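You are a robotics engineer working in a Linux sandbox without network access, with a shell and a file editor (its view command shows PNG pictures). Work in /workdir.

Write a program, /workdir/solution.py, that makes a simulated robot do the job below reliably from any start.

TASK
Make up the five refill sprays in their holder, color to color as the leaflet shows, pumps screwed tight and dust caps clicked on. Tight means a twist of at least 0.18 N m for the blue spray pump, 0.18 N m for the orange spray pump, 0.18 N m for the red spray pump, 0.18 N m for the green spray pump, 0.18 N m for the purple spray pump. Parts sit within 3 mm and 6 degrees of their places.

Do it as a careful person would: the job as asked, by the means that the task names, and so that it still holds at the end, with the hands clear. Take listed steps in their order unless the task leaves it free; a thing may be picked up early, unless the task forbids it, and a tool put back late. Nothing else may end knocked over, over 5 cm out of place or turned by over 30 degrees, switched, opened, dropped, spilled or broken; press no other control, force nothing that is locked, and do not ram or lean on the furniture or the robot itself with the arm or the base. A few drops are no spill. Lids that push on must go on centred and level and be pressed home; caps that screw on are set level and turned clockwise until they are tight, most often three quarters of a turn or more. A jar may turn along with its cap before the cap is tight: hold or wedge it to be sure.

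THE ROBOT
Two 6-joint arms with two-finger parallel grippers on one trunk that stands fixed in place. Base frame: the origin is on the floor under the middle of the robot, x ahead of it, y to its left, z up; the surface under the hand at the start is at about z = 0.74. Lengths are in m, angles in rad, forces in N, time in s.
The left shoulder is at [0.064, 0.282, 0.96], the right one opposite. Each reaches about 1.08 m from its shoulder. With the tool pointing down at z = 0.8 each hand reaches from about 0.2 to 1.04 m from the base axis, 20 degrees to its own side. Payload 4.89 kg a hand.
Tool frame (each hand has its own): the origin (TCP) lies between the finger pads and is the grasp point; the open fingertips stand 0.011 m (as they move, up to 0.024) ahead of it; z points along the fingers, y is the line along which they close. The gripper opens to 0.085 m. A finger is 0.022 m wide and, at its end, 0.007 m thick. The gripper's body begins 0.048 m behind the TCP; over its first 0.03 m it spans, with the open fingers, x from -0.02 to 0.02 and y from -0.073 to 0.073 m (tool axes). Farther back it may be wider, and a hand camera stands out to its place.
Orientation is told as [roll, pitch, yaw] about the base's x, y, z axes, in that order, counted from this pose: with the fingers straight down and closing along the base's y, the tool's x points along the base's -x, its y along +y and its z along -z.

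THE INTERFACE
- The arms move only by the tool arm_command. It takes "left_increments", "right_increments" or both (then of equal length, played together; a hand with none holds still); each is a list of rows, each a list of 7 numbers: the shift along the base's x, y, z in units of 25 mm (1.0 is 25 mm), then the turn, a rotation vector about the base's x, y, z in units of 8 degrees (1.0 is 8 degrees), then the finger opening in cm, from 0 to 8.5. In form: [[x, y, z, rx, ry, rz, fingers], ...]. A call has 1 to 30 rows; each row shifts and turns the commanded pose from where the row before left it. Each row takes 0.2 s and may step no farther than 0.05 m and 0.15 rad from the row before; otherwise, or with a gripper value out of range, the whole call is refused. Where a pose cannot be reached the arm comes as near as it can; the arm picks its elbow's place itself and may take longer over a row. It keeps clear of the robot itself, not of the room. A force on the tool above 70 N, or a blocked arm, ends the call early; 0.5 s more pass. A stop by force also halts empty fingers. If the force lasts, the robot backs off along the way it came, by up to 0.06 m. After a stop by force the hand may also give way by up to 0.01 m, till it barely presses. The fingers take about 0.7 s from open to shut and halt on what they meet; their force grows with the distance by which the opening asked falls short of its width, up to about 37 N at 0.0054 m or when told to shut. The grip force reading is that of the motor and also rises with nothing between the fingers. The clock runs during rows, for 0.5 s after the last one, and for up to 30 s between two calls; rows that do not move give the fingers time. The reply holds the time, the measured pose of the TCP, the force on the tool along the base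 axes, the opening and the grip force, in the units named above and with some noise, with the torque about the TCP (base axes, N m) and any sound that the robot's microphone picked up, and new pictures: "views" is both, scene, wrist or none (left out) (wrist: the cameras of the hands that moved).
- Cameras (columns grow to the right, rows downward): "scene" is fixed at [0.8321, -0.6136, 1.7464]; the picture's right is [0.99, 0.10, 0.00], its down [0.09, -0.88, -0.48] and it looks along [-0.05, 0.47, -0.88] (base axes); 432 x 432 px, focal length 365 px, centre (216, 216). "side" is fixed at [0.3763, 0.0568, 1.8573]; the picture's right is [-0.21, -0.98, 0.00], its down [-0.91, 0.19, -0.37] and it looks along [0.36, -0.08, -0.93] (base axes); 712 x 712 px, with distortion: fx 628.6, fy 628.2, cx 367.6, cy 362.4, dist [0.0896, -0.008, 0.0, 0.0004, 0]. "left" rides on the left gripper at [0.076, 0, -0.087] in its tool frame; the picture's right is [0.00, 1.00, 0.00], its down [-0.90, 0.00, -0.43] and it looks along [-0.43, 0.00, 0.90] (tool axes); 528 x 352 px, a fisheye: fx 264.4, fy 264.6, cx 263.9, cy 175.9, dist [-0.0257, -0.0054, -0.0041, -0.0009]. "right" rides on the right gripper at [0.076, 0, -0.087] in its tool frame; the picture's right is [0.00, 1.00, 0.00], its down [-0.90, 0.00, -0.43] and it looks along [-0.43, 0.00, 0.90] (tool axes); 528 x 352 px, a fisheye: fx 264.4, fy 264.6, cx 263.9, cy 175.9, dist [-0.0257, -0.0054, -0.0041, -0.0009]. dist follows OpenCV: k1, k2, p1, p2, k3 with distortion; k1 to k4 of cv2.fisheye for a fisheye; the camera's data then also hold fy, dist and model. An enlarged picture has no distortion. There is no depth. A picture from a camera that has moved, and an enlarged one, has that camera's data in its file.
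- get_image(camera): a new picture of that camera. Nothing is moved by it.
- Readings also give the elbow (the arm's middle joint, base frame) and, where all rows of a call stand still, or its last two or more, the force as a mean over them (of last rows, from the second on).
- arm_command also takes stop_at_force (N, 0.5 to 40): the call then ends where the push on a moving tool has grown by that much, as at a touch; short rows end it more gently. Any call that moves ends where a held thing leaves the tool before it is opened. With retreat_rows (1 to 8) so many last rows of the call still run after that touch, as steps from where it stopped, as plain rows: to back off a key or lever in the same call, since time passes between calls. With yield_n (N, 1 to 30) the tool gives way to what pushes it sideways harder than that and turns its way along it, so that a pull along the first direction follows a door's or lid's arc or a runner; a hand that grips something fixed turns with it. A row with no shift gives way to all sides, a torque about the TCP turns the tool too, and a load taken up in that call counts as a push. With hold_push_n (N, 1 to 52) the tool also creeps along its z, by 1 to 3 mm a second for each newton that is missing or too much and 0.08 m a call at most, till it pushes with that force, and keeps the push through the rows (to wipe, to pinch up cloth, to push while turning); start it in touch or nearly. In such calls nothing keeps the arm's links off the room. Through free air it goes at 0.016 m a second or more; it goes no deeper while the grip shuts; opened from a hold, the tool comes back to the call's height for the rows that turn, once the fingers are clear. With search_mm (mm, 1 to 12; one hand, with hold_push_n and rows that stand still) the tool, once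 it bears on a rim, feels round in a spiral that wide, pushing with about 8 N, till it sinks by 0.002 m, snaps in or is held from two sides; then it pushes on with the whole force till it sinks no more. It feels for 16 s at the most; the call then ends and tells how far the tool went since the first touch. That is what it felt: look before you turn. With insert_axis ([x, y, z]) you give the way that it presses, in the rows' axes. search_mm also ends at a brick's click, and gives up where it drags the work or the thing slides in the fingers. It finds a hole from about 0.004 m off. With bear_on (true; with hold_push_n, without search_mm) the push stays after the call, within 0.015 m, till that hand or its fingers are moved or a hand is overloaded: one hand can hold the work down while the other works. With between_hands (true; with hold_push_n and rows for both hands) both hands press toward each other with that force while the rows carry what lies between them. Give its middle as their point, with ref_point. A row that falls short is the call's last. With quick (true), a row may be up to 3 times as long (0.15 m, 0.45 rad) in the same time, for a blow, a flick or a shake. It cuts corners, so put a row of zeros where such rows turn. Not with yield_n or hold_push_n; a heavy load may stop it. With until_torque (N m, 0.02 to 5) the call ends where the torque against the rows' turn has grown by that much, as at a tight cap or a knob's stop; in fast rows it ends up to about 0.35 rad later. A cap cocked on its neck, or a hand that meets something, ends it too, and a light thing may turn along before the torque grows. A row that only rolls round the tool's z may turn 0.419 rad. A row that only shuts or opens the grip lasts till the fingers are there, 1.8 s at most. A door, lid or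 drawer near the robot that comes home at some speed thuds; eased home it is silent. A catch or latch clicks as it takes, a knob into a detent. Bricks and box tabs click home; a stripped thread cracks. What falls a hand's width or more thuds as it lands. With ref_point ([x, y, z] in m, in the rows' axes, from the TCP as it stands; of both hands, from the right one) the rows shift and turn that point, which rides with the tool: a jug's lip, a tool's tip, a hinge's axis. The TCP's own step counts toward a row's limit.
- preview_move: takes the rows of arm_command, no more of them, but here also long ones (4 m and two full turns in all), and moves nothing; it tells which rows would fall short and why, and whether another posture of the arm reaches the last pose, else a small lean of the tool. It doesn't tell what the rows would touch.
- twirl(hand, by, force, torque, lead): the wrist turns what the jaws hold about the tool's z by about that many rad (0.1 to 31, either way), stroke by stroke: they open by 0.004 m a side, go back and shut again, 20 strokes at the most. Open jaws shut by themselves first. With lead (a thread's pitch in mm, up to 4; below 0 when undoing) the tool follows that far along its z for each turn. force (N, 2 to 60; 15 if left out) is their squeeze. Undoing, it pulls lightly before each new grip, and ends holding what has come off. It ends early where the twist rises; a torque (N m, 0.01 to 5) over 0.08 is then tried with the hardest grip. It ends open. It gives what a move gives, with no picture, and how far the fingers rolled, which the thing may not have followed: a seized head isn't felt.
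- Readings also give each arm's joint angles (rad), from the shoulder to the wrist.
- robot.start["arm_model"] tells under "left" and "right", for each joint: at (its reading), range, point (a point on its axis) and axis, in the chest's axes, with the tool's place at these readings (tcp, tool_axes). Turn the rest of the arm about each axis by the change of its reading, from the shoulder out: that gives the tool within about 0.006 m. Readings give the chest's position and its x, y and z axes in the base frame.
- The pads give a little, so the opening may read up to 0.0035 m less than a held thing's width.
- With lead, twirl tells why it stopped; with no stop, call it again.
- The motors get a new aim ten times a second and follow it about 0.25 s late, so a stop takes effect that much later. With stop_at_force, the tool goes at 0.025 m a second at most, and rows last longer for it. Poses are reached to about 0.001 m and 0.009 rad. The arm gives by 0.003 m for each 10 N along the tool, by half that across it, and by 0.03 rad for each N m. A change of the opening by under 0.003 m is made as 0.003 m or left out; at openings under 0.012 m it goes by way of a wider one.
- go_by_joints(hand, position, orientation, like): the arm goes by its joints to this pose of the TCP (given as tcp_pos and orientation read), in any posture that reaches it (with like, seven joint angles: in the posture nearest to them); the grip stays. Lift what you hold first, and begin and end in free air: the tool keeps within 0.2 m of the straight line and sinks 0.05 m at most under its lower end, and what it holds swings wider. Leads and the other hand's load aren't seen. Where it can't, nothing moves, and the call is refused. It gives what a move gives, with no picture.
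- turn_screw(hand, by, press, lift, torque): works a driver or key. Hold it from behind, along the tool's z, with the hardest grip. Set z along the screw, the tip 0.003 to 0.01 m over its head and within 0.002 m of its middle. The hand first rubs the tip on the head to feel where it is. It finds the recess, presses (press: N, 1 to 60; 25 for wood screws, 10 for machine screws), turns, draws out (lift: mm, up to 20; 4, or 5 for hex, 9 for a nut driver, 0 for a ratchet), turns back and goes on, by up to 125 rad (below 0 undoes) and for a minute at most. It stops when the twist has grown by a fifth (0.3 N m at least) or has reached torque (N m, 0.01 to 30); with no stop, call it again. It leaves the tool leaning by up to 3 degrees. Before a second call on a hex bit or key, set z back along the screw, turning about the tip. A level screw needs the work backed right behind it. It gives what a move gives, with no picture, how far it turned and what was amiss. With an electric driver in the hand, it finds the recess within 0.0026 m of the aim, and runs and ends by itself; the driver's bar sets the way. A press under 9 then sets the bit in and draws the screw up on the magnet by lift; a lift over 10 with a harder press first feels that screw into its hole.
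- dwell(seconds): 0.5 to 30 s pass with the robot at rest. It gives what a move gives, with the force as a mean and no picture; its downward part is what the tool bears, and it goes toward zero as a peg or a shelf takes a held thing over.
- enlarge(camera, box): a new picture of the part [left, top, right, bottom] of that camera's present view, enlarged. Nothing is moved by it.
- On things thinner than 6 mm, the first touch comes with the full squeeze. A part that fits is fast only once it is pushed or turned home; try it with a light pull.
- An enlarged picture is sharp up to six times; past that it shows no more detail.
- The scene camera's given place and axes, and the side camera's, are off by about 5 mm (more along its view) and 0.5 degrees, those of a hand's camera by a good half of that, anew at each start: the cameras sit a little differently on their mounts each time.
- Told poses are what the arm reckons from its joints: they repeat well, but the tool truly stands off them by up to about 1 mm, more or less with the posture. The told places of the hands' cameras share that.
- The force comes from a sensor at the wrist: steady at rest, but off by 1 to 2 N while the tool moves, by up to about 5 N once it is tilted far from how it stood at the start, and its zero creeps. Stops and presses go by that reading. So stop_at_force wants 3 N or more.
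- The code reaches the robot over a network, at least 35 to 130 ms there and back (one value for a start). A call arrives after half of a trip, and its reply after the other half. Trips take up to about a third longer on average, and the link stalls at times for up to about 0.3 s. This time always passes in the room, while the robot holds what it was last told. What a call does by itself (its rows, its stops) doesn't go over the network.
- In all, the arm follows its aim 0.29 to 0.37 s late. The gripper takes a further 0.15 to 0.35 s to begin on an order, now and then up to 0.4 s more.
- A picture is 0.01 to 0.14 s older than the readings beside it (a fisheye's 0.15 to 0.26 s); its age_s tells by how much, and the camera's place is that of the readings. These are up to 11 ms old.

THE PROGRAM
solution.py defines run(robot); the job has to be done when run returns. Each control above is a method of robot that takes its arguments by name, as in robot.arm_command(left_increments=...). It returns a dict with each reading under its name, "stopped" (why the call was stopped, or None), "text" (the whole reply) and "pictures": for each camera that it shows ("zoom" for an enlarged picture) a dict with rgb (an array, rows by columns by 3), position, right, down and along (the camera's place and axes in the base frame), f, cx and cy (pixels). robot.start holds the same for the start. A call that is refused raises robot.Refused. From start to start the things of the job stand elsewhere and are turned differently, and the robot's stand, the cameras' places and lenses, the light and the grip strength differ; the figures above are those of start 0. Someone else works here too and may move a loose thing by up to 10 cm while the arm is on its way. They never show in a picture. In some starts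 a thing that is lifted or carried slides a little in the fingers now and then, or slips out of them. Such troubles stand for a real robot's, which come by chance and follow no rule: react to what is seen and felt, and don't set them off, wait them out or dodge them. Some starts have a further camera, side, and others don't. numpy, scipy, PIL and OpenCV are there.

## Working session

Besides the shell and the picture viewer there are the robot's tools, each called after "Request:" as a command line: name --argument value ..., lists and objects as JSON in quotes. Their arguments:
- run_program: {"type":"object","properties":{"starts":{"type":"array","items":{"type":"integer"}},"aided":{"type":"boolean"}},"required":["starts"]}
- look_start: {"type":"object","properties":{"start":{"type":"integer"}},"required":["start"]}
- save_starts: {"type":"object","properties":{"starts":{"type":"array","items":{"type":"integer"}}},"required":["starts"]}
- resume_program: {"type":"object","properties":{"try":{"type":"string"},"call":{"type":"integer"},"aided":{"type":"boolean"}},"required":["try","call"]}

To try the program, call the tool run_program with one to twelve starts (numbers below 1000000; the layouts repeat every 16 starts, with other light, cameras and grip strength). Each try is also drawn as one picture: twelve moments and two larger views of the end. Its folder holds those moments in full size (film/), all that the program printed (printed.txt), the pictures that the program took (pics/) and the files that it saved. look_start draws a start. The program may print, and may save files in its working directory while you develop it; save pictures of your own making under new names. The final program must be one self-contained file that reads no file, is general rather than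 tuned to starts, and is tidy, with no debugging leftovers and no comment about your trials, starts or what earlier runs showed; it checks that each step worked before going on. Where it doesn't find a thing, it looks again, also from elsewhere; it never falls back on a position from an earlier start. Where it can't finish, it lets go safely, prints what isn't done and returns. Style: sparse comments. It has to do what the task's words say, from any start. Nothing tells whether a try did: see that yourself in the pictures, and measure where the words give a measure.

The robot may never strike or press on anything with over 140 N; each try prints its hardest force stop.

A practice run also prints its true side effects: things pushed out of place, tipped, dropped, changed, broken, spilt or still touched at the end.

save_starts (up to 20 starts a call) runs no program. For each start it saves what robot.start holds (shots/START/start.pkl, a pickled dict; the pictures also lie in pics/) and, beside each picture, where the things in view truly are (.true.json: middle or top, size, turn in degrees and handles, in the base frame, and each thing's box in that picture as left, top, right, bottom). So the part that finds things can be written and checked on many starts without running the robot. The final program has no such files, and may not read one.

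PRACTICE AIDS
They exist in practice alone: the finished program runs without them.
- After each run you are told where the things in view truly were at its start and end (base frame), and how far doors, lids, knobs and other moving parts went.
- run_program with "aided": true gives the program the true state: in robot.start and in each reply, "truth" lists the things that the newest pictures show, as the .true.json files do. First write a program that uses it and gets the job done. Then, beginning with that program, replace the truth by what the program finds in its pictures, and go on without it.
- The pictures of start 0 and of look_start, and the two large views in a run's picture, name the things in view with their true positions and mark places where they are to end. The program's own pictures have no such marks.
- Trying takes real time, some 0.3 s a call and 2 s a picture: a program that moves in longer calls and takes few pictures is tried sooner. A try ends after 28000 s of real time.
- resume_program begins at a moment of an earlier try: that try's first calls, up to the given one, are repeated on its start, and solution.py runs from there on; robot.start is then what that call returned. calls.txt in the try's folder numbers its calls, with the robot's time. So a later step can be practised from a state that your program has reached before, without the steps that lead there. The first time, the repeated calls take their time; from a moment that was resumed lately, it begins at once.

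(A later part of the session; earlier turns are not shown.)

View /workdir/v/ends.png

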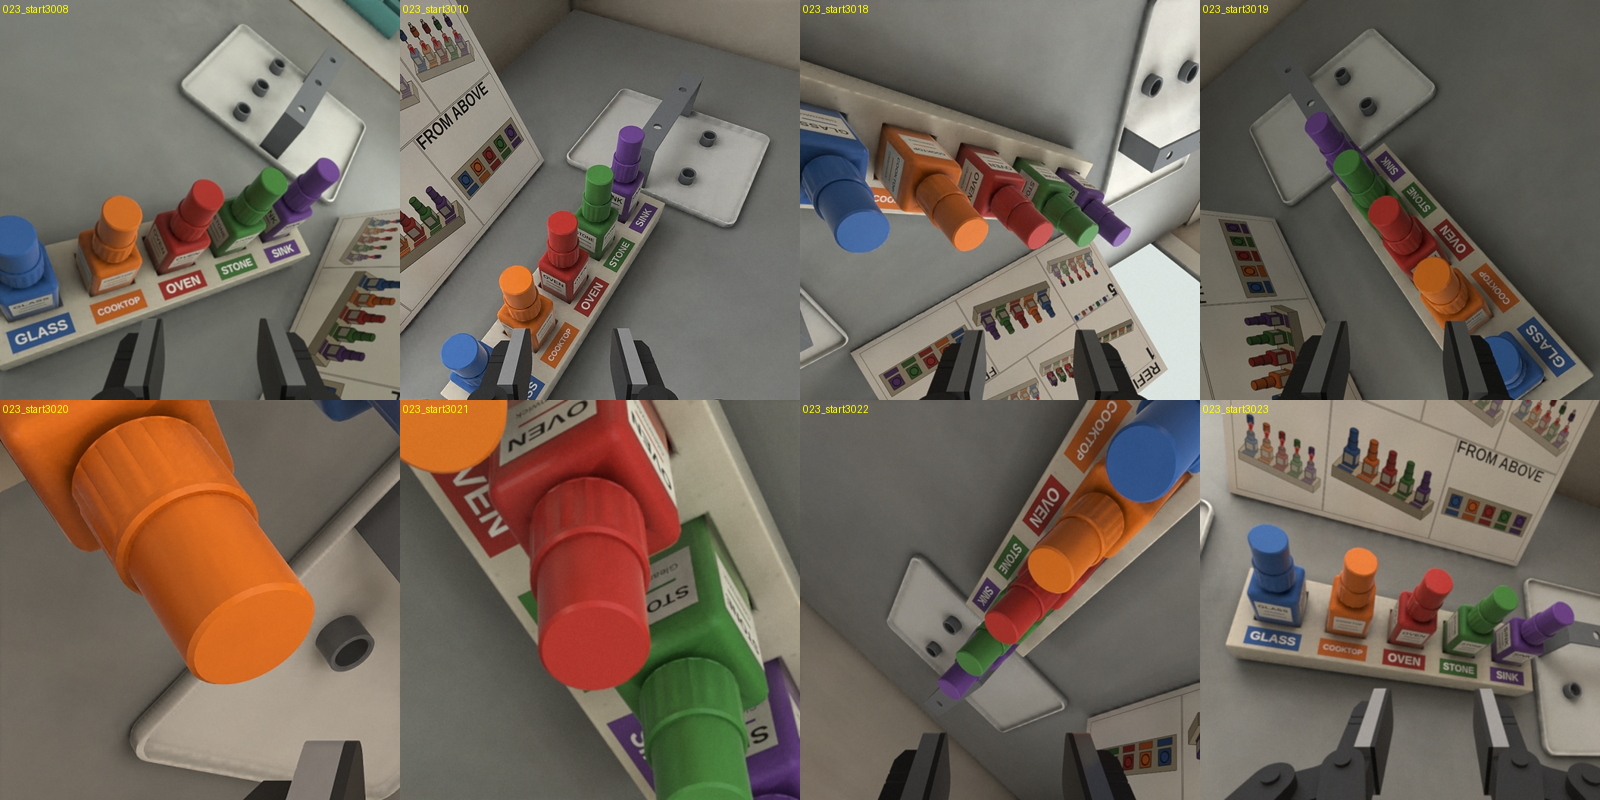

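```bash
cd /workdir && sed -n 1,560p solution.py
```

```text
"""Make up five refill sprays: bottles into the holder, then pods, pumps and dust caps."""
import functools
import itertools

import cv2
import numpy as np
from scipy.spatial.transform import Rotation

COLOURS = ("blue", "orange", "red", "green", "purple")
KINDS = ("bottle", "pod", "pump", "cap")
SIDES = {"left": 1, "right": -1}
X, Y, UP = np.eye(3)
TABLE = 0.74


class Trouble(Exception):
    """A step did not go as planned."""


def attempt(step, *arguments):
    """Run a step and tell of any trouble; gives whether there was none."""
    try:
        step(*arguments)
    except Trouble as trouble:
        print(trouble)
        return False
    return True


# ---------------------------------------------------------------- geometry

def norm(v):
    return np.linalg.norm(v, axis=-1)


def unit(v):
    v = np.asarray(v, float)
    return v / (norm(v)[..., None] + 1e-12)


def pose(position=(0, 0, 0), turn=(0, 0, 0)):
    T = np.eye(4)
    T[:3, :3] = Rotation.from_rotvec(turn).as_matrix()
    T[:3, 3] = position
    return T


def frame(position, z, x):
    """The pose with this z axis whose x axis is as near to x as can be."""
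    z = unit(z)
    y = unit(np.cross(z, x))
    return np.vstack([np.column_stack([np.cross(y, z), y, z, position]), [0, 0, 0, 1]])


def shifted(T, by):
    T = T.copy()
    T[:3, 3] += by
    return T


def apply(T, points):
    return np.asarray(points) @ T[:3, :3].T + T[:3, 3]


inverse = np.linalg.inv


def rotation_between(A, B):
    return Rotation.from_matrix(B[:3, :3] @ A[:3, :3].T).as_rotvec()


def apart(A, B, lever=0.15):
    """The distance between two poses, a turn counting by this lever."""
    return norm((B - A)[:3, 3]) + lever * norm(rotation_between(A, B))


def level(angle):
    return np.array([np.cos(angle), np.sin(angle), 0.0])


def heading(v):
    return np.arctan2(v[1], v[0])


def tilt(v):
    return np.arccos(np.clip(v[2], -1, 1))


def lattice(xs, ys, zs):
    return np.stack(np.meshgrid(xs, ys, zs), -1).reshape(-1, 3)


class Solids:
    """A set of boxes, each cut down to a cylinder about its z axis.

    A row of size holds the three half sides and the cylinder's radius.
    """

    def __init__(self, T=(), size=()):
        self.T = np.reshape(T, (-1, 4, 4))
        self.size = np.reshape(size, (-1, 4))

    def __len__(self):
        return len(self.size)

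    def __add__(self, other):
        return Solids(np.concatenate([self.T, other.T]), np.concatenate([self.size, other.size]))

    def __getitem__(self, index):
        return Solids(self.T[index], self.size[index])

    def at(self, T):
        return Solids(T @ self.T, self.size)

    def grown(self, by):
        return Solids(self.T, self.size + by)

    def local(self, points):
        return (points[None] - self.T[:, None, :3, 3]) @ self.T[:, :3, :3]

    def gaps(self, points):
        """Signed distance of each point from each solid."""
        p = np.abs(self.local(points))
        x, y, z = (p[..., i] - self.size[:, i, None] for i in range(3))
        side = np.hypot(np.maximum(x, 0), np.maximum(y, 0)) + np.minimum(np.maximum(x, y), 0)
        side = np.maximum(side, np.hypot(p[..., 0], p[..., 1]) - self.size[:, 3, None])
        return np.hypot(np.maximum(side, 0), np.maximum(z, 0)) + np.minimum(np.maximum(side, z), 0)

    def near(self, point, reach):
        return self[self.gaps(point[None])[:, 0] < reach]

    def hits(self, eye, rays):
        """Where each ray enters each solid, in lengths of the ray; inf where it misses."""
        o, d = self.local(eye[None]), rays[None] @ self.T[:, :3, :3] + 1e-12
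        edge = np.sign(d) * self.size[:, None, :3]
        a = d[..., 0] ** 2 + d[..., 1] ** 2
        b = o[..., 0] * d[..., 0] + o[..., 1] * d[..., 1]
        square = b * b - a * (o[..., 0] ** 2 + o[..., 1] ** 2 - self.size[:, 3, None] ** 2)
        root = np.sqrt(np.maximum(square, 0))
        enter = np.maximum(((-edge - o) / d).max(-1), (-b - root) / a)
        leave = np.minimum(((edge - o) / d).min(-1), (-b + root) / a)
        return np.where((square > 0) & (enter < leave) & (enter > 0), enter, np.inf)

    def first_hit(self, eye, rays):
        """The nearest of these hits for each ray."""
        aim = unit(unit(rays).mean(0))
        spread = np.arccos(np.clip((unit(rays) @ aim).min(), -1, 1))
        to = self.T[:, :3, 3] - eye
        bulk = norm(self.size[:, :3]) / norm(to)
        off = np.arccos(np.clip(unit(to) @ aim, -1, 1)) - np.arcsin(np.minimum(bulk, 1))
        return self[(off < spread) | (bulk >= 1)].hits(eye, rays).min(0, initial=np.inf)

    def skin(self, spacing):
        """Points all over the surfaces."""
        found = []
        for T, size in zip(self.T, self.size):
            p = lattice(*[np.linspace(-h, h, int(np.ceil(2 * h / spacing)) + 1) for h in size[:3]])
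            p = p[(np.abs(p) > size[:3] - 1e-9).any(1)]
            p[:, :2] *= np.minimum(1, size[3] / (norm(p[:, :2]) + 1e-12))[:, None]
            found.append(apply(T, p))
        return np.concatenate(found)


def join(solids):
    return sum(solids, Solids())


def box(low, high):
    low, high = np.array(low, float), np.array(high, float)
    return Solids(pose((low + high) / 2), [*np.abs(high - low) / 2, 9])


def drum(radius, z0, z1, x=0.0, y=0.0):
    return Solids(pose((x, y, (z0 + z1) / 2)), [radius, radius, (z1 - z0) / 2, radius])


def bar(a, b, half_x, half_y, radius=9, across=X):
    a, b = np.array(a, float), np.array(b, float)
    return Solids(frame((a + b) / 2, b - a, across), [half_x, half_y, norm(b - a) / 2, radius])


def rod(a, b, radius):
    return bar(a, b, radius, radius, radius, across=(0.31, 0.53, 0.79))


# ---------------------------------------------------------------- the robot's build

TOOL_DOWN = np.diag([-1.0, 1.0, -1.0, 1.0])
UPPER_ARM, FOREARM, OFFSET, WRIST, TOOL = 0.425, 0.392, 0.134, 0.1, 0.2421


def arm_base(hand):
    return np.array([0.06, 0.42 * SIDES[hand], 0.96])


def wrist_axes(hand, position, z):
    """The wrist's centre from the arm's base, the arm's plane, and the fifth joint's axis."""
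    wrist = position - TOOL * z - arm_base(hand)
    out = level(heading(wrist) + SIDES[hand] * np.arcsin(min(1, OFFSET / norm(wrist[:2]))))
    across = np.array([-out[1], out[0], 0])
    return wrist, out, across, unit(np.cross(z, across))


def rolled(hand, position, z, roll):
    """The tool's pose for a reading of the last joint."""
    axis = wrist_axes(hand, position, z)[3]
    return frame(position, z, -np.cos(roll) * axis - np.sin(roll) * np.cross(axis, z))


def joints(hand, T):
    """The six joint angles, and the places of shoulder, elbow, forearm's end and wrist."""
    x, z = T[:3, 0], T[:3, 2]
    wrist, out, across, axis = wrist_axes(hand, T[:3, 3], z)
    end = wrist - WRIST * axis
    reach = end @ out
    bend = np.arccos(np.clip((reach ** 2 + end[2] ** 2 - UPPER_ARM ** 2 - FOREARM ** 2)
                             / (2 * UPPER_ARM * FOREARM), -1, 1))
    lift = np.arctan2(reach, end[2]) - np.arctan2(FOREARM * np.sin(bend), UPPER_ARM + FOREARM * np.cos(bend))
    angles = np.array([heading(out), lift, bend, lift + bend + np.arctan2(axis[2], axis @ out),
                       np.arccos(z @ across), np.arctan2(-x @ np.cross(axis, z), -x @ axis)])
    elbow = UPPER_ARM * (np.sin(lift) * out + np.cos(lift) * UP)
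    inward = -SIDES[hand] * across
    return angles, arm_base(hand) + np.array([0 * UP, elbow, reach * out + end[2] * UP, wrist]), inward, axis


def in_reach(hand, T, margin=0.1):
    """Whether each joint keeps this far from the end of its useful range."""
    angles = joints(hand, T)[0]
    low = (-1.4, -1.6, 0.12, -1.0, 0.32, -3.04)
    high = (1.4, 1.95, 2.7, 4.5, np.pi - 0.32, 3.04)
    return bool(np.all(angles - margin * np.array([1, 1, 2.5, 1, 1, 1]) > low) and np.all(angles + margin < high))


def links(hand, T):
    """The arm as capsules: two ends and a radius each."""
    _, (shoulder, elbow, end, wrist), inward, axis = joints(hand, T)
    z, upper, knuckle = T[:3, 2], 0.138 * inward, end + 0.022 * unit(end - elbow)
    return [(shoulder + upper, elbow + upper, 0.062), (elbow + upper, elbow, 0.062), (elbow, knuckle, 0.048),
            (end - 0.02 * inward, end + OFFSET * inward, 0.043), (wrist - 0.125 * axis, wrist, 0.043),
            (wrist - 0.025 * z, wrist + 0.1 * z, 0.043)]


def fingertip(width):
    """How far the fingertips stand ahead of the TCP at this opening."""
    return np.sqrt(0.0575 ** 2 - (width / 2 - 0.0057) ** 2) - 0.033


def fingers(width):
    u, tip = width / 2, fingertip(width)
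    pieces = [((u + 0.00375, tip), (u + 0.00375, tip - 0.0375), 0.011, 0.00375),
              ((u + 0.008, tip - 0.005), (u + 0.0255, tip - 0.049), 0.0115, 0.006),
              ((u + 0.0075, tip - 0.039), (0.0132, -0.0775), 0.0195, 0.0065),
              ((u + 0.0255, tip - 0.046), (0.056 + u / 4, -0.068), 0.0135, 0.007),
              ((0.057 + u / 4, -0.058), (0.04 + u / 4, -0.1), 0.0135, 0.008)]
    return join(bar((0, s * a[0], a[1]), (0, s * b[0], b[1]), wide, thick)
                for a, b, wide, thick in pieces for s in (1, -1))


PALM = (box((-0.02, -0.026, -0.07), (0.02, 0.026, -0.048)) + box((-0.02, -0.04, -0.1), (0.02, 0.04, -0.062))
        + drum(0.04, -0.16, -0.088) + box((-0.057, -0.015, -0.125), (-0.03, 0.015, -0.08))
        + bar((0.076, 0, -0.087), (0.091, 0, -0.119), 0.018, 0.018)
        + bar((0.08, 0, -0.115), (0.03, 0, -0.14), 0.008, 0.012))
TRUNK = box((-0.1, -0.15, 0), (0.18, 0.15, 1.0))


def hand_solids(T, width):
    return (fingers(width) + PALM).at(T)


def arm_solids(hand, T, width):
    rods = [rod(a - r * unit(b - a), b + r * unit(b - a), r) for a, b, r in links(hand, T)]
    return hand_solids(T, width) + join(rods)


# ---------------------------------------------------------------- the things of the job
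# An edge sample is a row of five vectors: its point, its direction, the normals of the two faces
# that meet there, and the flags (shows as a crease, can be an outline, unused).

def lathe(profile, sides=40):
    """Edge samples of a turned body.

    The profile lists (z, half width, corner radius, crease) from bottom to top.
    """
    profile = np.array(profile, float)
    angle = (np.arange(sides) + 0.5) * 2 * np.pi / sides
    out = np.stack([np.cos(angle), np.sin(angle), 0 * angle], 1)
    rings = np.array([np.sign(out) * (half - corner) + out * corner + z * UP
                      for z, half, corner, _ in profile])
    along = np.roll(rings, -1, 1) - rings
    rise = rings[1:] - rings[:-1]
    normals = unit(np.cross(along[1:] + along[:-1], rise + np.roll(rise, -1, 1)))
    rows = []
    for k, crease in enumerate(profile[:-1, 3]):
        for i in range(sides):
            if k and (i % 2 or norm(along[k, i]) > 0.0015):
                convex = normals[k - 1, i] @ rise[k, i] < 0
                count = int(norm(along[k, i]) / 0.004) + 1
                for t in (np.arange(count) + 0.5) / count:
                    rows.append([rings[k, i] + t * along[k, i], unit(along[k, i]), normals[k - 1, i],
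                                 normals[k, i], (crease, convex, 0)])
            count = int(round(rise[k, i, 2] / 0.003))
            for t in (np.arange(count) + 0.5) / max(count, 1):
                rows.append([rings[k, i] + t * rise[k, i], unit(rise[k, i]), normals[k, i - 1],
                             normals[k, i], (0, 1, 0)])
    return np.array(rows, float)


def turned(*profile):
    return lathe([(z, r, r, crease) for z, r, crease in profile])


def rectangle(T, half_x, half_y, spacing):
    """Edge samples of a rectangle drawn on the face whose normal is the z axis of T."""
    corners = apply(T, np.array([[-1, -1, 0], [1, -1, 0], [1, 1, 0], [-1, 1, 0]]) * [half_x, half_y, 0])
    rows = []
    for a, b in zip(corners, np.roll(corners, -1, 0)):
        count = max(2, int(norm(b - a) / spacing))
        for t in (np.arange(count) + 1) / (count + 1):
            rows.append([a + t * (b - a), unit(b - a), T[:3, 2], T[:3, 2], (1, 0, 0)])
    return np.array(rows, float)


class Shape:
    def __init__(self, edges, coloured=Solids(), plain=Solids()):
        self.edges = np.concatenate(edges)
        self.coloured, self.plain = coloured, plain
        self.solids = coloured + plain
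        self.sunk = (self.edges[:, 4, 0] > 0) & (self.solids.gaps(self.edges[:, 0]).min(0) < -0.001)
        if 0 < len(coloured) <= 2:
            self.body = coloured.skin(0.008)
            self.middle = coloured.T[:, :3, 3].T @ coloured.size[:, :3].prod(1) / coloured.size[:, :3].prod(1).sum()
            self.corners = lattice(*zip(self.body.min(0) - 0.005, self.body.max(0) + 0.005))
            self.points = self.solids.skin(0.006)

    def shows_colour(self, T, eye, rays):
        return self.coloured.at(T).first_hit(eye, rays) < self.plain.at(T).first_hit(eye, rays)


def bottle_shape():
    body = lathe([(-0.049, 0.001, 0.001, 0), (-0.049, 0.0188, 0.003, 0), (-0.0455, 0.021, 0.0055, 0),
                  (0.029, 0.021, 0.0055, 0), (0.0314, 0.0198, 0.0055, 0), (0.034, 0.0118, 0.0118, 0)], 24)
    neck = turned((0.034, 0.0118, 0), (0.049, 0.0118, 1), (0.049, 0.0089, 1), (0.048, 0.0089, 0))
    faces = [frame(0.021 * level(a) + 0.008 * UP, level(a), UP) for a in np.arange(4) * np.pi / 2]
    labels = [rectangle(T, 0.015, 0.015, 0.004) for T in faces]
    solid = Solids(pose((0, 0, -0.009)), [0.021, 0.021, 0.04, 0.0274]) + drum(0.0118, 0.031, 0.049)
    paper = join(box((-0.0155, -0.0155, -0.001), (0.0155, 0.0155, 0.0001)).at(T) for T in faces)
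    return Shape([body, neck, *labels], solid, paper)


def pod_shape():
    edges = turned((-0.0185, 0.003, 0), (-0.0185, 0.0081, 1), (0.0093, 0.0081, 0), (0.0093, 0.01145, 1),
                   (0.0185, 0.01145, 1), (0.0185, 0.0082, 1), (0.0135, 0.0031, 1), (0.0125, 0.0031, 0))
    return Shape([edges], drum(0.0081, -0.0185, 0.0093) + drum(0.01145, 0.0093, 0.0185))


def pump_shape():
    head = turned((0.008, 0.014, 0), (0.007, 0.014, 1), (0.007, 0.0154, 1), (0.031, 0.0154, 1),
                  (0.031, 0.0095, 0), (0.0387, 0.0095, 1), (0.0387, 0.007, 1), (0.0527, 0.007, 0),
                  (0.0527, 0.001, 0))
    tube = turned((-0.0526, 0.0002, 0), (-0.052, 0.0014, 0), (-0.0506, 0.00195, 0), (0.007, 0.00195, 0))
    return Shape([head, tube], drum(0.0154, 0.007, 0.031) + drum(0.0095, 0.031, 0.0387),
                 drum(0.007, 0.0387, 0.0527) + drum(0.002, -0.0526, 0.007))


def cap_shape():
    edges = turned((-0.013, 0.0105, 0), (-0.014, 0.0105, 1), (-0.014, 0.01345, 1), (0.0133, 0.01345, 0),
                   (0.014, 0.0126, 1), (0.014, 0.001, 0))
    return Shape([edges], drum(0.01345, -0.014, 0.014))


# The holder's frame lies on its top, with x from the blue pocket to the purple one.
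POCKETS = {colour: np.array([0.068 * (i - 2), 0.008, 0]) for i, colour in enumerate(COLOURS)}
LABELS = {colour: pocket + [0, -0.0387, 0.0003] for colour, pocket in POCKETS.items()}
HOLDER_TOP = TABLE + 0.04


def holder_shape():
    edges = ([rectangle(pose(), 0.1747, 0.0447, 0.012)]
             + [rectangle(pose(p), 0.0221, 0.0221, 0.009) for p in POCKETS.values()]
             + [rectangle(pose(p), 0.025, 0.0095, 0.004) for p in LABELS.values()])
    ribs = [0.068 * i + d for i in np.arange(-2.5, 3) for d in (-0.012, 0.012)]
    ribs[0], ribs[-1] = -0.175, 0.175
    solid = (box((-0.175, -0.045, -0.04), (0.175, -0.014, 0)) + box((-0.175, 0.03, -0.04), (0.175, 0.045, 0))
             + box((-0.175, -0.045, -0.04), (0.175, 0.045, -0.03))
             + join(box((a, -0.045, -0.04), (b, 0.045, 0)) for a, b in zip(ribs[::2], ribs[1::2])))
    paint = join(box(p - (0.025, 0.0095, 0.0002), p + (0.025, 0.0095, 0)) for p in LABELS.values())
    return Shape(edges, paint, solid)


def tray_shape():
    edges = [rectangle(pose((0, 0, 0.01)), 0.139, 0.11, 0.02), rectangle(pose((0.019, 0, 0.072)), 0.017, 0.1, 0.008)]
    solid = box((-0.14, -0.11, 0), (0.14, 0.11, 0.004)) + box((0.002, -0.1, 0.068), (0.036, 0.1, 0.072))
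    for s in (1, -1):
        solid += (box((s * 0.135, -0.11, 0), (s * 0.14, 0.11, 0.012))
                  + box((-0.14, s * 0.106, 0), (0.14, s * 0.111, 0.012))
                  + box((0.002, s * 0.096, 0), (0.036, s * 0.1, 0.072)))
    return Shape(edges, plain=solid)


def leaflet_shape():
    lean = 0.49
    rise = np.array([np.sin(lean), 0, np.cos(lean)])
    sheet = frame(0.1485 * rise, np.cross(rise, Y), rise)
    solid = box((-0.15, -0.212, -0.03), (0.15, 0.212, 0)).at(sheet) + box((0, -0.212, 0), (0.16, 0.212, 0.006))
    return Shape([rectangle(sheet, 0.1485, 0.21, 0.02)], plain=solid)


SHAPES = {"bottle": bottle_shape(), "pod": pod_shape(), "pump": pump_shape(), "cap": cap_shape(),
          "holder": holder_shape(), "tray": tray_shape(), "leaflet": leaflet_shape()}
SOCKET_ROWS = [[(-0.047, y, 0.018) for y in row] for row in ((-0.072, 0, 0.072), (-0.05, 0.05))]

WIDTHS = {"bottle": 0.042, "pod": 0.0229, "pump": 0.0308, "cap": 0.0269}
HALF_LENGTHS = {"bottle": 0.049, "pod": 0.0185, "pump": 0.0527, "cap": 0.014}

# Height of each part's middle over the holder's top, once it is in place.
SEATS = {"bottle": 0.019, "pod": 0.0587, "pump": 0.049, "cap": 0.094}
THREAD_PITCH, THREAD_LENGTH = 0.003, 0.009
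# The heights over its seat at which a part may stand in it, before it is screwed or pressed home.
PLAY = {"bottle": (0,), "pod": (0,), "pump": (0, 0.0045, THREAD_LENGTH), "cap": (0, 0.0015)}


# ---------------------------------------------------------------- pictures

HUES = {"red": (-14, 10.5, 0.3), "orange": (10.5, 40, 0.45), "green": (85, 135, 0.18),
        "blue": (205, 232, 0.25), "purple": (250, 292, 0.21)}


class Camera:
    """What is known of a hand camera: its place on the tool, its arm's bias and its colour cast."""

    def __init__(self, picture, tool):
        self.lens = picture
        self.told = inverse(tool) @ frame(picture["position"], picture["along"], picture["right"])
        self.error, self.bias = np.eye(4), np.zeros(3)
        self.gains = np.ones(3)

    def at(self, tool):
        return tool @ self.told @ self.error

    def pixel(self, tool, points):
        """Where points lie in the fisheye picture."""
        p, lens = apply(inverse(self.at(tool)), points), self.lens
        off = norm(p[..., :2]) + 1e-9
        angle = np.arctan2(off, p[..., 2])
        bent = angle * (1 + sum(k * np.minimum(angle, 1.3) ** (2 * i + 2) for i, k in enumerate(lens["dist"])))
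        return p[..., :2] * (lens["f"] * bent / off)[..., None] + [lens["cx"], lens["cy"]]


class View:
    """An undistorted picture from a hand camera."""

    def __init__(self, picture, camera, robot_solids):
        self.rgb, self.camera, self.robot = picture["rgb"], camera, robot_solids
        self.told = frame(picture["position"], picture["along"], picture["right"])
        self.f, self.centre = picture["f"], np.array([picture["cx"], picture["cy"]]) - 0.5
        self.size = np.array(self.rgb.shape[1::-1])
        self.smooth = cv2.GaussianBlur(self.rgb, (0, 0), 0.8)
        self.masks = self.grey = None
        spots = lattice(*[(np.arange(44) + 0.5) * n / 44 for n in self.size], 0)[:, :2]
        free = np.isinf(robot_solids.first_hit(self.eye, self.rays(spots))).reshape(44, 44)
        self.clear = cv2.resize(cv2.erode(np.uint8(255) * free, np.ones((3, 3))), tuple(self.size))

    @property
    def T(self):
        return shifted(self.told @ self.camera.error, -self.camera.bias)

    @property
    def eye(self):
        return self.T[:3, 3]

    def project(self, points):
        T = self.T
        p = (points - T[:3, 3]) @ T[:3, :3]
        return self.f * p[..., :2] / np.maximum(p[..., 2:], 1e-3) + self.centre

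    def rays(self, pixels):
        return np.column_stack([(pixels - self.centre) / self.f, np.ones(len(pixels))]) @ self.T[:3, :3].T

    def inside(self, pixels, margin=2):
        return ((pixels > margin) & (pixels < self.size - 1 - margin)).all(-1)

    def sees(self, points, solids, slack=0.003):
        seen = self.inside(self.project(points))
        if seen.any():
            rays = points - self.eye
            seen[seen] = (solids + self.robot).first_hit(self.eye, rays[seen]) > (1 - slack / norm(rays))[seen]
        return seen

    def scale(self, point):
        """Pixels to a metre at this point."""
        return self.f / max((point - self.eye) @ self.T[:3, 2], 0.02)

    def shade(self):
        if self.grey is None:
            self.grey = np.log(self.smooth.min(2) * np.float32(self.camera.gains[1]) + 8)
        return self.grey

    def mask(self, colour):
        if self.masks is None:
            hue, purity, value = cv2.split(cv2.cvtColor(
                (self.smooth * self.camera.gains).astype(np.float32), cv2.COLOR_RGB2HSV))
            hue = (hue + 30) % 360 - 30
            self.masks = {name: np.uint8(255) * ((hue > low) & (hue <= high) & (purity > least) & (purity * value > 9))
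                          for name, (low, high, least) in HUES.items()}
            self.masks["any"] = cv2.morphologyEx(np.max(list(self.masks.values()), 0), cv2.MORPH_CLOSE,
                                                 np.ones((1 + 2 * int(self.f / 130),) * 2))
        return self.masks[colour]


def sample(image, pixels):
    """The image's values at these pixels, in any array shape."""
    count = pixels[..., 0].size
    flat = np.resize(pixels.reshape(-1, 2), (-(-count // 256), 256, 2)).astype(np.float32)
    values = cv2.remap(image, flat, None, cv2.INTER_LINEAR, borderMode=cv2.BORDER_REPLICATE)
    return values.reshape(-1, *image.shape[2:])[:count].reshape(pixels.shape[:-1] + image.shape[2:]).astype(np.float32)


def visible_edges(view, shape, T, others):
    """Indices of the edge samples that show, with their pixels and their normals in the picture."""
    point, along, first, second, flags = shape.edges.transpose(1, 0, 2)
    to_eye = unit(apply(inverse(T), view.eye) - point)
    a, b = (first * to_eye).sum(1), (second * to_eye).sum(1)
    index = np.flatnonzero(((flags[:, 1] > 0) & (a * b < 0)) | ((flags[:, 0] > 0) & (a > 0.08) & (b > 0.08)))
    world = apply(T, point[index])
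    seen = view.sees(world, shape.solids.grown(-0.0006).at(T) + others, np.where(shape.sunk[index], 0.012, 0.001))
    index, world = index[seen], world[seen]
    pixel = view.project(world)
    step = view.project(world + 1e-4 * along[index] @ T[:3, :3].T) - pixel
    return index, pixel, unit(step[:, ::-1] * [1, -1])


def find_edges(image, pixel, normal, reach, falling=False):
    """How far along each normal the nearest clear edge lies, and its strength."""
    stride = max(0.6, reach / 12)
    steps = np.arange(-14, 15) * stride
    side = normal[:, ::-1] * [1, -1]
    spots = (pixel[:, None, None] + steps[:, None, None] * normal[:, None, None]
             + np.array([-1.5, 0, 1.5])[:, None] * side[:, None, None])
    profile = sample(image, spots).mean(2)
    change = profile[:, :-2] - profile[:, 2:]
    change = np.maximum(change, 0) if falling else norm(change)
    before, here, after = change[:, :-2], change[:, 1:-1], change[:, 2:]
    peaks = here * (here >= before) * (here >= after)
    best = (np.sqrt(peaks) * np.exp(-0.7 * (steps[2:-2] / reach) ** 2)).argmax(1)
    before, here, after, peak = (v[np.arange(len(best)), best] for v in (before, here, after, peaks))
    fine = np.clip(0.5 * (after - before) / (2 * here - before - after + 1e-6), -0.5, 0.5)
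    return steps[best + 2] + fine * stride, peak


def match_edges(view, shape, T, others, reach, colour=None):
    """Pair a shape's edges with the picture's; a search over 2 mm goes by the colour's borders, if given.

    Gives the samples' indices, normals, found pixels and weights, and the picture's scale.
    """
    index, pixel, normal = visible_edges(view, shape, T, others)
    scale = view.scale(T[:3, 3])
    colour = reach > 0.002 and colour
    if colour and len(index):
        behind, ahead = (shape.shows_colour(T, view.eye, view.rays(pixel + side * 0.0012 * scale * normal))
                         for side in (-1, 1))
```

```bash
cd /workdir && sed -n 561,1080p solution.py
```

```text
        normal[ahead] *= -1
        index, pixel, normal = (v[behind != ahead] for v in (index, pixel, normal))
    if not len(index):
        return index, normal, pixel, np.zeros(0), scale
    image = view.mask(colour) if colour else view.smooth
    offset, strength = find_edges(image, pixel, normal, max(reach * scale, 1.5), falling=bool(colour))
    weight = np.clip((strength - 3) / 12, 0, 1)
    return index, normal, pixel + offset[:, None] * normal, weight, scale


def solve(residuals, weights, width, prior, start):
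    """One robust Gauss-Newton step; prior gives each parameter's spread about zero."""
    r = residuals(start)
    J = np.stack([(residuals(start + 1e-5 * e) - r) / 1e-5 for e in np.eye(len(start))], 1)
    step = np.zeros(len(start))
    for _ in range(4):
        w = weights / (1 + ((r + J @ step) / width) ** 2) ** 2 / (4 * width ** 2)
        step = -np.linalg.solve((J.T * w) @ J + np.diag(prior ** -2.0), (J.T * w) @ r + start / prior ** 2)
    return start + step


def fit(shape, T0, views, others, stages, spread, colour=None, axes=np.eye(4)):
    """Move a shape from T0 onto the edges that the views show.

    Each stage is a search reach. Spread says how far the pose may shift along and turn about the
    given axes. Returns the pose and the share of its visible edges that were found.
    """
    def moved(x):
        T = pose(turn=axes[:3, :3] @ x[3:]) @ T0
        T[:3, 3] = T0[:3, 3] + axes[:3, :3] @ x[:3]
        return T

    x, support = np.zeros(6), 0.0
    for reach in stages:
        pairs = [(view, *match_edges(view, shape, moved(x), others, reach, colour))
                 for view in views]
        weights = np.concatenate([p[4] for p in pairs] + [np.zeros(0)])
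        if weights.sum() < 6:
            return moved(x), 0.0

        def residuals(x):
            T = moved(x)
            return np.concatenate([((view.project(apply(T, shape.edges[index, 0])) - found) * normal).sum(1) / scale
                                   for view, index, normal, found, _, scale in pairs])

        pixel = np.concatenate([np.full(len(p[1]), 1 / p[5]) for p in pairs])
        x = solve(residuals, weights, np.maximum(0.35 * reach, 0.5 * pixel), np.asarray(spread, float), x)
        support = np.mean(np.sqrt(weights) * (np.abs(residuals(x)) < np.maximum(0.0005, 0.9 * pixel)))
    return moved(x), support


def fit_from(shifts, shape, T0, *arguments):
    """Fit from T0, and from these shifts of it as long as too few edges are found."""
    best = fit(shape, T0, *arguments)
    for shift in shifts:
        if best[1] < 0.75:
            other = fit(shape, shifted(T0, shift), *arguments)
            best = other if other[1] > max(best[1] + 0.1, 0.65) else best
    return best


def calibrate(camera, views, shape, T0):
    """Correct the camera's place on the tool, so that all its views agree about one shape."""
    x = np.zeros(12)
    prior = np.array([0.003] * 3 + [0.005] * 3 + [0.02, 0.02, 0.0007, 0.003, 0.003, 0.05])

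    def place(x):
        camera.error = pose(x[:3], x[3:6])
        return T0 @ pose(x[6:9], x[9:])

    for reach in (0.014, 0.01, 0.006, 0.003, 0.002, 0.001, 0.0007):
        T = place(x)
        pairs = [(view, *match_edges(view, shape, T, Solids(), reach, "any")) for view in views]

        def residuals(x):
            T = place(x)
            return np.concatenate([((view.project(apply(T, shape.edges[index, 0])) - found) * normal).sum(1) / scale
                                   for view, index, normal, found, _, scale in pairs])

        x = solve(residuals, np.concatenate([p[4] for p in pairs]), 0.35 * reach, prior, x)
    return place(x), np.mean(np.abs(residuals(x)) < 0.0006)


# ---------------------------------------------------------------- finding the room

def seen_values(views, points, image):
    """What each view's image shows at the points; nan where it does not see them."""
    values = []
    for view in views:
        pixels = view.project(points)
        values.append(np.where(view.inside(pixels) & (sample(view.clear, pixels) > 200),
                               sample(image(view), pixels), np.nan))
    return np.array(values)


def mean_seen(values, axis=0):
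    return np.nansum(values, axis) / (np.isfinite(values).sum(axis) + 0.01)


def balance(camera, views):
    """Take the camera's colour cast from the grey table."""
    points = lattice(np.arange(0.45, 0.7, 0.01), np.arange(-0.45, 0.45, 0.01), TABLE)
    grey = np.array([np.nanmedian(seen_values(views, points, lambda view: view.smooth[..., i].copy()))
                     for i in range(3)])
    camera.gains = 128 / grey
    for view in views:
        view.masks = view.grey = None


def contrast(views, points, across):
    """The mean step in shade across edges at these points; nan where no view sees them."""
    steps = np.abs(seen_values(views, points + across, View.shade) - seen_values(views, points - across, View.shade))
    return np.where(np.isnan(steps).all(0), np.nan, mean_seen(np.minimum(steps, 0.2)))


class Plan:
    """What the views show at one height, as a picture from above."""

    def __init__(self, views, z, image):
        xs, ys = np.arange(0.25, 1.35, 0.003), np.arange(-0.9, 0.9, 0.003)
        self.places = lattice(xs, ys, z)
        self.values = cv2.GaussianBlur(np.float32(mean_seen(seen_values(views, self.places, image)))
                                       .reshape(len(ys), -1), (0, 0), 1.0)

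    def at(self, points):
        return sample(self.values, (points[..., :2] - self.places[0, :2]) / 0.003)


def best_poses(score, places, yaws, count):
    """The best places and turns by a score, no two alike."""
    turns = [pose(turn=yaw * UP) for yaw in np.radians(yaws)]
    scores, found = np.array([score(places, T) for T in turns]), []
    for _ in range(count):
        turn, place = np.unravel_index(scores.argmax(), scores.shape)
        found.append(shifted(turns[turn], places[place]))
        scores[max(turn - 2, 0):turn + 3, norm(places - places[place]) < 0.015] = -np.inf
    return found


def best_fit(kind, guesses, views, colour=None):
    return max((fit(SHAPES[kind], T, views, Solids(), (0.01, 0.007, 0.004, 0.003, 0.002),
                    (0.01, 0.01, 0.0005, 0.0005, 0.0005, 0.05), colour) for T in guesses), key=lambda found: found[1])


def find_holder(views):
    """Look for the row of five coloured labels."""
    plans = {colour: Plan(views, HOLDER_TOP, lambda view: view.mask(colour)) for colour in COLOURS}

    def score(places, T):
        total = 0
        for colour, plan in plans.items():
            spots = LABELS[colour] - LABELS["red"] + np.outer((-0.02, 0.02, -0.034, 0.034), X)
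            share = plan.at(places[:, None] + apply(T, spots)) / 255
            total += np.sqrt(share[:, :2]).sum(1) - share[:, 2:].sum(1)
        return total

    reddest = plans["red"].places[np.argsort(-plans["red"].values.ravel())[:1500]]
    guesses = best_poses(score, reddest, np.arange(0, 360, 1.5), 3)
    return best_fit("holder", [T @ pose(-LABELS["red"]) for T in guesses], views, "any")


def find_trays(views, table):
    """Look for a light rectangle with a rack on each half of the table."""
    plan = Plan(views, TABLE + 0.008, View.shade)
    rim = rectangle(pose(), 0.139, 0.11, 0.025)
    out = np.cross(rim[:, 1], UP)

    def score(places, T):
        inner, outer = (plan.at(places[:, None] + apply(T, rim[:, 0] + d * out)) for d in (-0.01, 0.008))
        return np.clip(inner - outer, -0.15, 0.15).mean(1)

    found = []
    for side in (1, -1):
        places = lattice(np.arange(table[0, 0] + 0.2, table[1, 0] - 0.12, 0.008),
                         table[:, 1].mean() + side * np.arange(0.12, 0.55, 0.008), TABLE)
        guesses = best_poses(score, places, np.arange(-90, 90, 3), 5)
        T, support = best_fit("tray", [T @ pose(turn=half * UP) for T in guesses for half in (0, np.pi)], views)
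        row = min(SOCKET_ROWS, key=lambda row: plan.at(apply(T, row)).mean())
        found.append((T, join(drum(0.012, 0, z + 0.002, x, y) for x, y, z in row), support))
    return found


def find_leaflet(views, table):
    edges = SHAPES["leaflet"].edges[::2]
    across = 0.005 * np.cross(edges[:, 1], edges[:, 2])

    def score(places, T):
        steps = contrast(views, places[:, None] + apply(T, edges[:, 0]), apply(T, across))
        return np.nansum(steps, 1) / (np.isfinite(steps).sum(1) + 4)

    places = lattice(table[1, 0] - np.arange(0.15, 0.33, 0.008), table[:, 1].mean() + np.arange(-0.2, 0.2, 0.01), TABLE)
    return best_fit("leaflet", best_poses(score, places, np.arange(-15, 16, 3), 8), views)


def find_table(views):
    """The table's near right corner and its far left one."""
    def edge(axis, choices, span):
        points = choices[:, None, None] * axis + span[:, None] * (X + Y - axis) + TABLE * UP
        steps = contrast(views, points, 0.005 * axis)
        steps = np.where(np.isnan(steps), 0.5 * mean_seen(steps, 1)[:, None], steps)
        return choices[(np.percentile(steps, 35, axis=1) + 0.1 * steps.mean(1)).argmax()]

    front = edge(X, np.arange(0.2, 0.55, 0.003), np.arange(-0.45, 0.45, 0.02))
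    right, left = (edge(Y, side * np.arange(0.45, 0.95, 0.003), front + np.arange(0.1, 0.7, 0.02)) for side in (-1, 1))
    ends = np.arange(0.03, 0.33, 0.02)
    back = edge(X, front + np.arange(0.7, 0.9, 0.003), np.concatenate([right + ends, left - ends]))
    return np.array([[front, right], [back, left]])


# ---------------------------------------------------------------- finding the parts

class Part:
    def __init__(self, colour, kind):
        self.colour, self.kind, self.shape = colour, kind, SHAPES[kind]
        self.pose = self.last = None
        self.seated = self.done = self.jammed = self.clicked = False
        self.turned, self.failures = 0.0, 0
        self.missed = []

    @property
    def T(self):
        """The pose, or None while the part is lost; last keeps the place where it was known to be."""
        return self.pose

    @T.setter
    def T(self, T):
        self.pose = T
        if T is not None:
            self.last = T[:3, 3].copy()

    def __str__(self):
        return f"{self.colour} {self.kind}"

    @property
    def solids(self):
        return self.shape.solids.at(self.T)

    @property
    def middle(self):
        """The middle of the coloured piece."""
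        return apply(self.T, self.shape.middle)


def agreement(shape, T, colour, views, others, same):
    """How well a shape's coloured outline matches that colour in the views, and how much of it shows.

    Others may hide it; same are the known things of its colour.
    """
    both = either = shown = 0.0
    corners = apply(T, shape.corners)
    coloured, plain, halo = shape.coloured.at(T), shape.plain.at(T), shape.coloured.grown(0.007).at(T)
    for view in views:
        low, high = (pick(view.project(corners), 0) for pick in (np.min, np.max))
        pixels = lattice(*np.linspace(low, high, 26).T, 0)[:, :2]
        rays, eye = view.rays(pixels), view.eye
        own, white = coloured.first_hit(eye, rays), plain.first_hit(eye, rays)
        depth = np.where(np.isfinite(own), own, halo.first_hit(eye, rays))
        open_ = view.inside(pixels) & ((others + view.robot).first_hit(eye, rays) > depth)
        expected = open_ & (own < white)
        around = open_ & ~expected & np.isinf(same.grown(0.002).first_hit(eye, rays))
        found = sample(view.mask(colour), pixels) / 255
        size = (own < white).sum() + 1
        both += found[expected].sum() / size
        either += (expected.sum() + found[around].sum()) / size
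        shown += expected.sum() / size
    return both / (either + 0.02), shown


def resting_poses(kind, freedom):
    """The ways a part can rest: the height of its coloured middle over the ground, and its turns.

    Freedom is 0 for the usual ways, 1 for those of a part that has tipped, and 2 for any at all.
    """
    middle = SHAPES[kind].middle[2]
    half, radius = HALF_LENGTHS[kind], WIDTHS[kind] / 2
    if freedom == 2:
        turns = [frame(0 * UP, np.sqrt(1 - z * z) * level(2.4 * i) + z * UP, UP)
                 for i, z in enumerate(np.linspace(-0.9, 0.97, 40))]
        return [(height, turns) for height in (0.02, 0.04, 0.065, 0.09)]
    yaws = np.radians((0, 22, 45, 68) if kind == "bottle" else (0,))
    standing = (-0.007 if kind == "pump" else half) + middle, [frame(0 * UP, UP, level(a)) for a in yaws]
    lying = radius, [frame(0 * UP, level(a), UP) for a in np.radians(np.arange(0, 360, 30))]
    upturned = half - middle, [frame(0 * UP, -UP, level(a)) for a in yaws]
    return [standing, lying, upturned][:3 if freedom else 1 + (kind == "pump")]


def tube_poses(middle, views, others):
    """Poses of a lying pump about its collar that put its dip tube on a bright line."""
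    yaw, rise, aside = lattice(np.radians(np.arange(0, 360, 2.5)), (-0.3, 0, 0.15), (-0.003, 0, 0.003)).T
    axis = np.column_stack([np.cos(yaw) * np.cos(rise), np.sin(yaw) * np.cos(rise), np.sin(rise)])
    centre = middle + aside[:, None] * unit(np.cross(axis, UP))
    points = centre[:, None] - np.linspace(0.02, 0.068, 7)[:, None] * axis[:, None]
    total, count = np.zeros(len(yaw)), np.full(len(yaw), 5.0)
    for view in views:
        seen = view.sees(points.reshape(-1, 3), others).reshape(len(yaw), -1)
        side = 0.0035 * unit(np.cross(axis, middle - view.eye))[:, None]
        left, on, right = (sample(view.shade(), view.project(points + s * side)) for s in (-1, 0, 1))
        total += (seen * np.clip(on - np.maximum(left, right), -0.03, 0.1)).sum(1)
        count += seen.sum(1)
    score, found = total / count, []
    for _ in range(3):
        best = score.argmax()
        found.append(frame(centre[best] - SHAPES["pump"].middle[2] * axis[best], axis[best], UP))
        score[axis @ axis[best] > 0.94] = -1
    return found


def open_end_down(T, views, others):
    """A cap's pose, reversed if the views show that its dark opening is at the other end."""
    ring, evidence = np.array([level(angle) for angle in np.arange(12) * np.pi / 6]), 0.0
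    for view, end in itertools.product(views, (-1, 1)):
        face = end * HALF_LENGTHS["cap"] * UP
        facing = end * T[:3, 2] @ unit(view.eye - apply(T, face))
        inner, rim = (apply(T, face + radius * ring) for radius in (0.005, 0.012))
        if facing > 0.25 and view.sees(np.vstack([inner, rim]), others).mean() > 0.8:
            dark, light = (np.median(sample(view.smooth, view.project(p)).sum(1)) + 8 for p in (inner, rim))
            evidence -= end * facing * view.scale(T[:3, 3]) * np.clip(np.log(light / dark) - 0.27, -0.2, 0.4)
    return T if evidence >= 0 else T @ pose(turn=np.pi * X)


def best_views(views, point, others):
    """The few views that show a point best."""
    views = [view for view in views if view.inside(view.project(point), -20)]
    return sorted(views, key=lambda view: -view.scale(point) * (1 + view.sees(point[None], others)[0]))[:5]


class World:
    def __init__(self):
        self.parts = {(colour, kind): Part(colour, kind) for kind in KINDS for colour in COLOURS}
        self.table = self.holder = self.leaflet = None
        self.trays = []

    def known(self, without=()):
        return [part for part in self.parts.values() if part.T is not None and part not in without]

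    def stack(self, colour):
        """What is in the holder of one colour."""
        return [part for part in self.known() if part.colour == colour and part.seated]

    def ground(self):
        """What things can rest on."""
        return (box((self.table[0, 0], -2, 0), (2, 2, TABLE)) + SHAPES["holder"].plain.at(self.holder)
                + join(SHAPES["tray"].solids.at(T) for T, _ in self.trays))

    def furniture(self):
        return (self.ground() + join(sockets.at(T) for T, sockets in self.trays)
                + SHAPES["leaflet"].solids.at(self.leaflet))

    def walls(self):
        """The walls behind the table and to its right, and whatever stands to its left."""
        (_, right), (back, left) = self.table
        return (box((back - 0.01, -2, 0), (3, 2, 3)) + box((-1, -3, 0), (3, right - 0.005, 3))
                + box((0, left + 0.03, 0), (3, 3, TABLE + 0.16)))

    def solids(self, without=()):
        return self.furniture() + join(part.solids for part in self.known(without))

    def painted(self, colour, without=()):
        """Everything known that shows this colour."""
        label = SHAPES["holder"].coloured[[COLOURS.index(colour)]].at(self.holder)
        return (label + SHAPES["leaflet"].solids[:1].grown(0.004).at(self.leaflet)
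                + join(part.solids for part in self.known(without) if part.colour == colour))

    def height_under(self, point):
        return point[2] - min(self.ground().first_hit(point, -UP[None])[0], point[2] - TABLE)

    def seat(self, part):
        """The pose in which a part belongs."""
        bottle = self.parts[part.colour, "bottle"]
        if bottle.seated and part is not bottle:
            return bottle.T @ pose((SEATS[part.kind] - SEATS["bottle"]) * UP)
        return self.holder @ pose(POCKETS[part.colour] + SEATS[part.kind] * UP)

    def move_holder(self, T):
        for part in self.known():
            if part.seated:
                part.T = T @ inverse(self.holder) @ part.T
        self.holder = T

    def judge(self, part, T, views, stages, shift=0.008):
        """Fit a part to the views from a guess; gives the pose, a score up to 1, and how much shows."""
        others = self.solids([part]).grown(-0.0005)
        lean = 0.15 if abs(T[2, 2]) < 0.985 else 0.03
        T, support = fit(part.shape, T, views, others, stages, (shift, shift, shift / 2, lean, lean, 0.4), part.colour)
        if part.kind == "cap":
            T = open_end_down(T, views, others)
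        match, shown = agreement(part.shape, T, part.colour, views, others, self.painted(part.colour, [part]))
        sunk = min(self.ground().gaps(apply(T, part.shape.body)).min(), apply(T, part.shape.points)[:, 2].min() - TABLE)
        return T, match * (0.65 + 0.35 * support) + 30 * min(sunk + 0.005, 0), shown

    def settle(self, part, T, views, reach):
        """Judge a guess, and for a lying pump the other ways that it could point."""
        stages = [stage for stage in (0.012, 0.008, 0.005, 0.003, 0.002, 0.001) if stage <= reach]
        best = self.judge(part, T, views, stages)
        if part.kind == "pump" and abs(T[2, 2]) < 0.7 and 0.25 < best[1] < 0.85:
            for T in tube_poses(apply(best[0], part.shape.middle), views, self.solids([part])):
                best = max(best, self.judge(part, T, views, (0.003, 0.002, 0.002, 0.001)), key=lambda found: found[1])
        return best

    def patches(self, colour, views):
        """Each view's mask of what is not accounted for in a colour, and its patches: ray and area."""
        painted, found = self.painted(colour).grown(0.003), []
        for view in views:
            mask = view.mask(colour)[::2, ::2].copy()
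            if len(rows):
                rays = view.rays(2.0 * np.column_stack([columns, rows]))
                mask[rows, columns] = 255 * np.isinf((painted + view.robot).first_hit(view.eye, rays))
            patches = []
            for outline in cv2.findContours(mask, cv2.RETR_EXTERNAL, cv2.CHAIN_APPROX_SIMPLE)[0]:
                if cv2.contourArea(outline) > 3:
                    hull = cv2.convexHull(outline)
                    cv2.fillConvexPoly(mask, hull, 255)
                    moments = cv2.moments(hull)
                    centre = np.array([[moments["m10"], moments["m01"]]]) / moments["m00"]
                    patches.append((view.rays(2 * centre)[0], 4 * moments["m00"]))
            found.append((view, cv2.GaussianBlur(mask, (0, 0), view.f / 100), patches))
        return found

    def seeds(self, kind, height, patches):
        """Places at a height over the ground where the views agree on a patch fit for this kind."""
        usual = {"bottle": 0.0035, "pod": 0.0006, "pump": 0.0009, "cap": 0.0008}[kind]
        points, merit = [], []
        for view, _, found in patches:
            for (ray, area), ground in itertools.product(found, TABLE + np.array([0, 0.004, 0.04, 0.072])):
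                point = view.eye + ray * (ground + height - view.eye[2]) / min(ray[2], -0.1)
                share = area / view.scale(point) ** 2 / norm(ray) / usual
                if (0.08 < share < 4 and np.all(point[:2] > self.table[0]) and np.all(point[:2] < self.table[1])
                        and abs(self.height_under(point + 0.002 * UP) - ground) < (0.002 if ground < 0.77 else 0.032)):
                    points.append(point)
                    merit.append(-0.3 * abs(np.log(share)))
        if not points:
            return []
        points, solids = np.array(points), self.solids()
        seen = np.array([view.sees(points, solids) for view, _, _ in patches])
        covered = np.array([sample(mask, view.project(points) / 2) / 255 for view, mask, _ in patches])
        votes = (seen * covered).sum(0) / (seen.sum(0) + 0.3)
        kept = []
        for i in np.argsort(-(votes + merit)):
            if (votes[i] > 0.3 or seen[:, i].sum() < 2) and all(norm(points[i] - other) > 0.009 for other in kept):
                kept.append(points[i])
        return kept[:5]

    def guesses(self, part, patches, freedom):
        """Scored poses of a part that would account for some of the patches."""
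        others, same, rough = self.solids([part]), self.painted(part.colour, [part]), []
        for height, turns in resting_poses(part.kind, freedom):
            for point in self.seeds(part.kind, height, patches):
                views = best_views([view for view, _, _ in patches], point, others)
                poses = [shifted(turn, point - apply(turn, part.shape.middle)) for turn in turns]
                scores = [agreement(part.shape, T, part.colour, views[:3], others, same)[0] for T in poses]
                rough.append((max(scores), poses[np.argmax(scores)], views))
        found = []
        for match, T, views in sorted(rough, key=lambda guess: -guess[0])[:5 if freedom else 3]:
            if match > 0.25:
                T, score, shown = self.settle(part, T, views, 0.012)
                if shown > 0.45:
                    found.append((score - 0.04 * (part.kind != "pump" and T[2, 2] < 0.9), part, T))
        return found

    def discover(self, views, doubtful=()):
        """Find the lost parts, the surest first since they hide others; doubtful ones move only if clearly seen."""
        passes = (KINDS[:1], 0.65, 0), (KINDS, 0.72, 0), (KINDS, 0.62, 1), (KINDS, 0.62, 2), (KINDS, 0.45, 1)
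        for kinds, least, freedom in passes:
            for colour in COLOURS:
                wanted = [part for part in (self.parts[colour, kind] for kind in kinds)
                          if (part.T is None and (freedom < 2 or part.last is not None))
                          or (part in doubtful and not freedom)]
                patches = self.patches(colour, views) if wanted else None
                found = [guess for part in wanted for guess in self.guesses(part, patches, freedom)]
                for score, part, T in sorted(found, key=lambda guess: -guess[0]):
                    taken = join(other.solids for other in self.known([part]))
                    room = taken.gaps(apply(T, np.vstack([part.shape.body, part.shape.middle]))).min(initial=1)
                    if score > least and part in wanted and room > -0.005:
                        part.T = T
                        wanted.remove(part)

    def update(self, views, focus):
        """Bring what lies around a point up to date with new views of it."""
        for i, (T, sockets) in enumerate(self.trays):
            if norm(T[:3, 3] - focus) < 0.22:
                T, support = fit(SHAPES["tray"], T, views, join(part.solids for part in self.known()),
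                                 (0.005, 0.003, 0.002, 0.001), (0.002, 0.002, 0.0003, 0.0005, 0.0005, 0.015))
                if support > 0.5:
                    self.trays[i] = T, sockets
        doubtful = []
        for part in self.known():
            if not part.seated:
                near = best_views(views, part.middle, self.solids([part]))
                T, score, shown = self.settle(part, part.T, near, 0.008) if near else (None, 0, 0)
                if shown < 0.7:
                    doubtful.append(part)
                else:
                    part.T = T if score > 0.62 else None
        self.discover(views, doubtful)


# ---------------------------------------------------------------- planning

NO_LOAD = np.zeros((0, 3))
FAR = 0.03
RANDOM = np.random.default_rng(0)
PARKED = {"left": shifted(TOOL_DOWN, (0.38, 0.45, 1.12)), "right": shifted(TOOL_DOWN, (0.38, -0.29, 1.12))}
SIGHT = unit((-0.25, 0, 0.97))
# Shifts and turns that may bring a part out from under something, the smallest first.
ESCAPES = sorted(([*distance * level(bearing) + min(slope * distance, 0.06) * UP, yaw]
                  for distance, bearing, slope, yaw in itertools.product(
                      (0.02, 0.035, 0.05, 0.07, 0.1), np.radians(np.arange(0, 360, 20)), (0, 0.4, 1), (0, 0.6, -0.6))),
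                 key=lambda step: np.linalg.norm(step[:3]) + 0.15 * abs(step[3]))


@functools.cache
def hand_skin(millimetres):
    """Points on the hand, in clusters with a middle and a reach each."""
    points = np.vstack([fingers(millimetres / 1000).skin(0.006), PALM.skin(0.011)])
    layer = np.digitize(points[:, 2], (-0.085, -0.025))
    clusters = [points[layer == i] for i in range(3)]
    return [(p, p.mean(0), norm(p - p.mean(0)).max()) for p in clusters]
```

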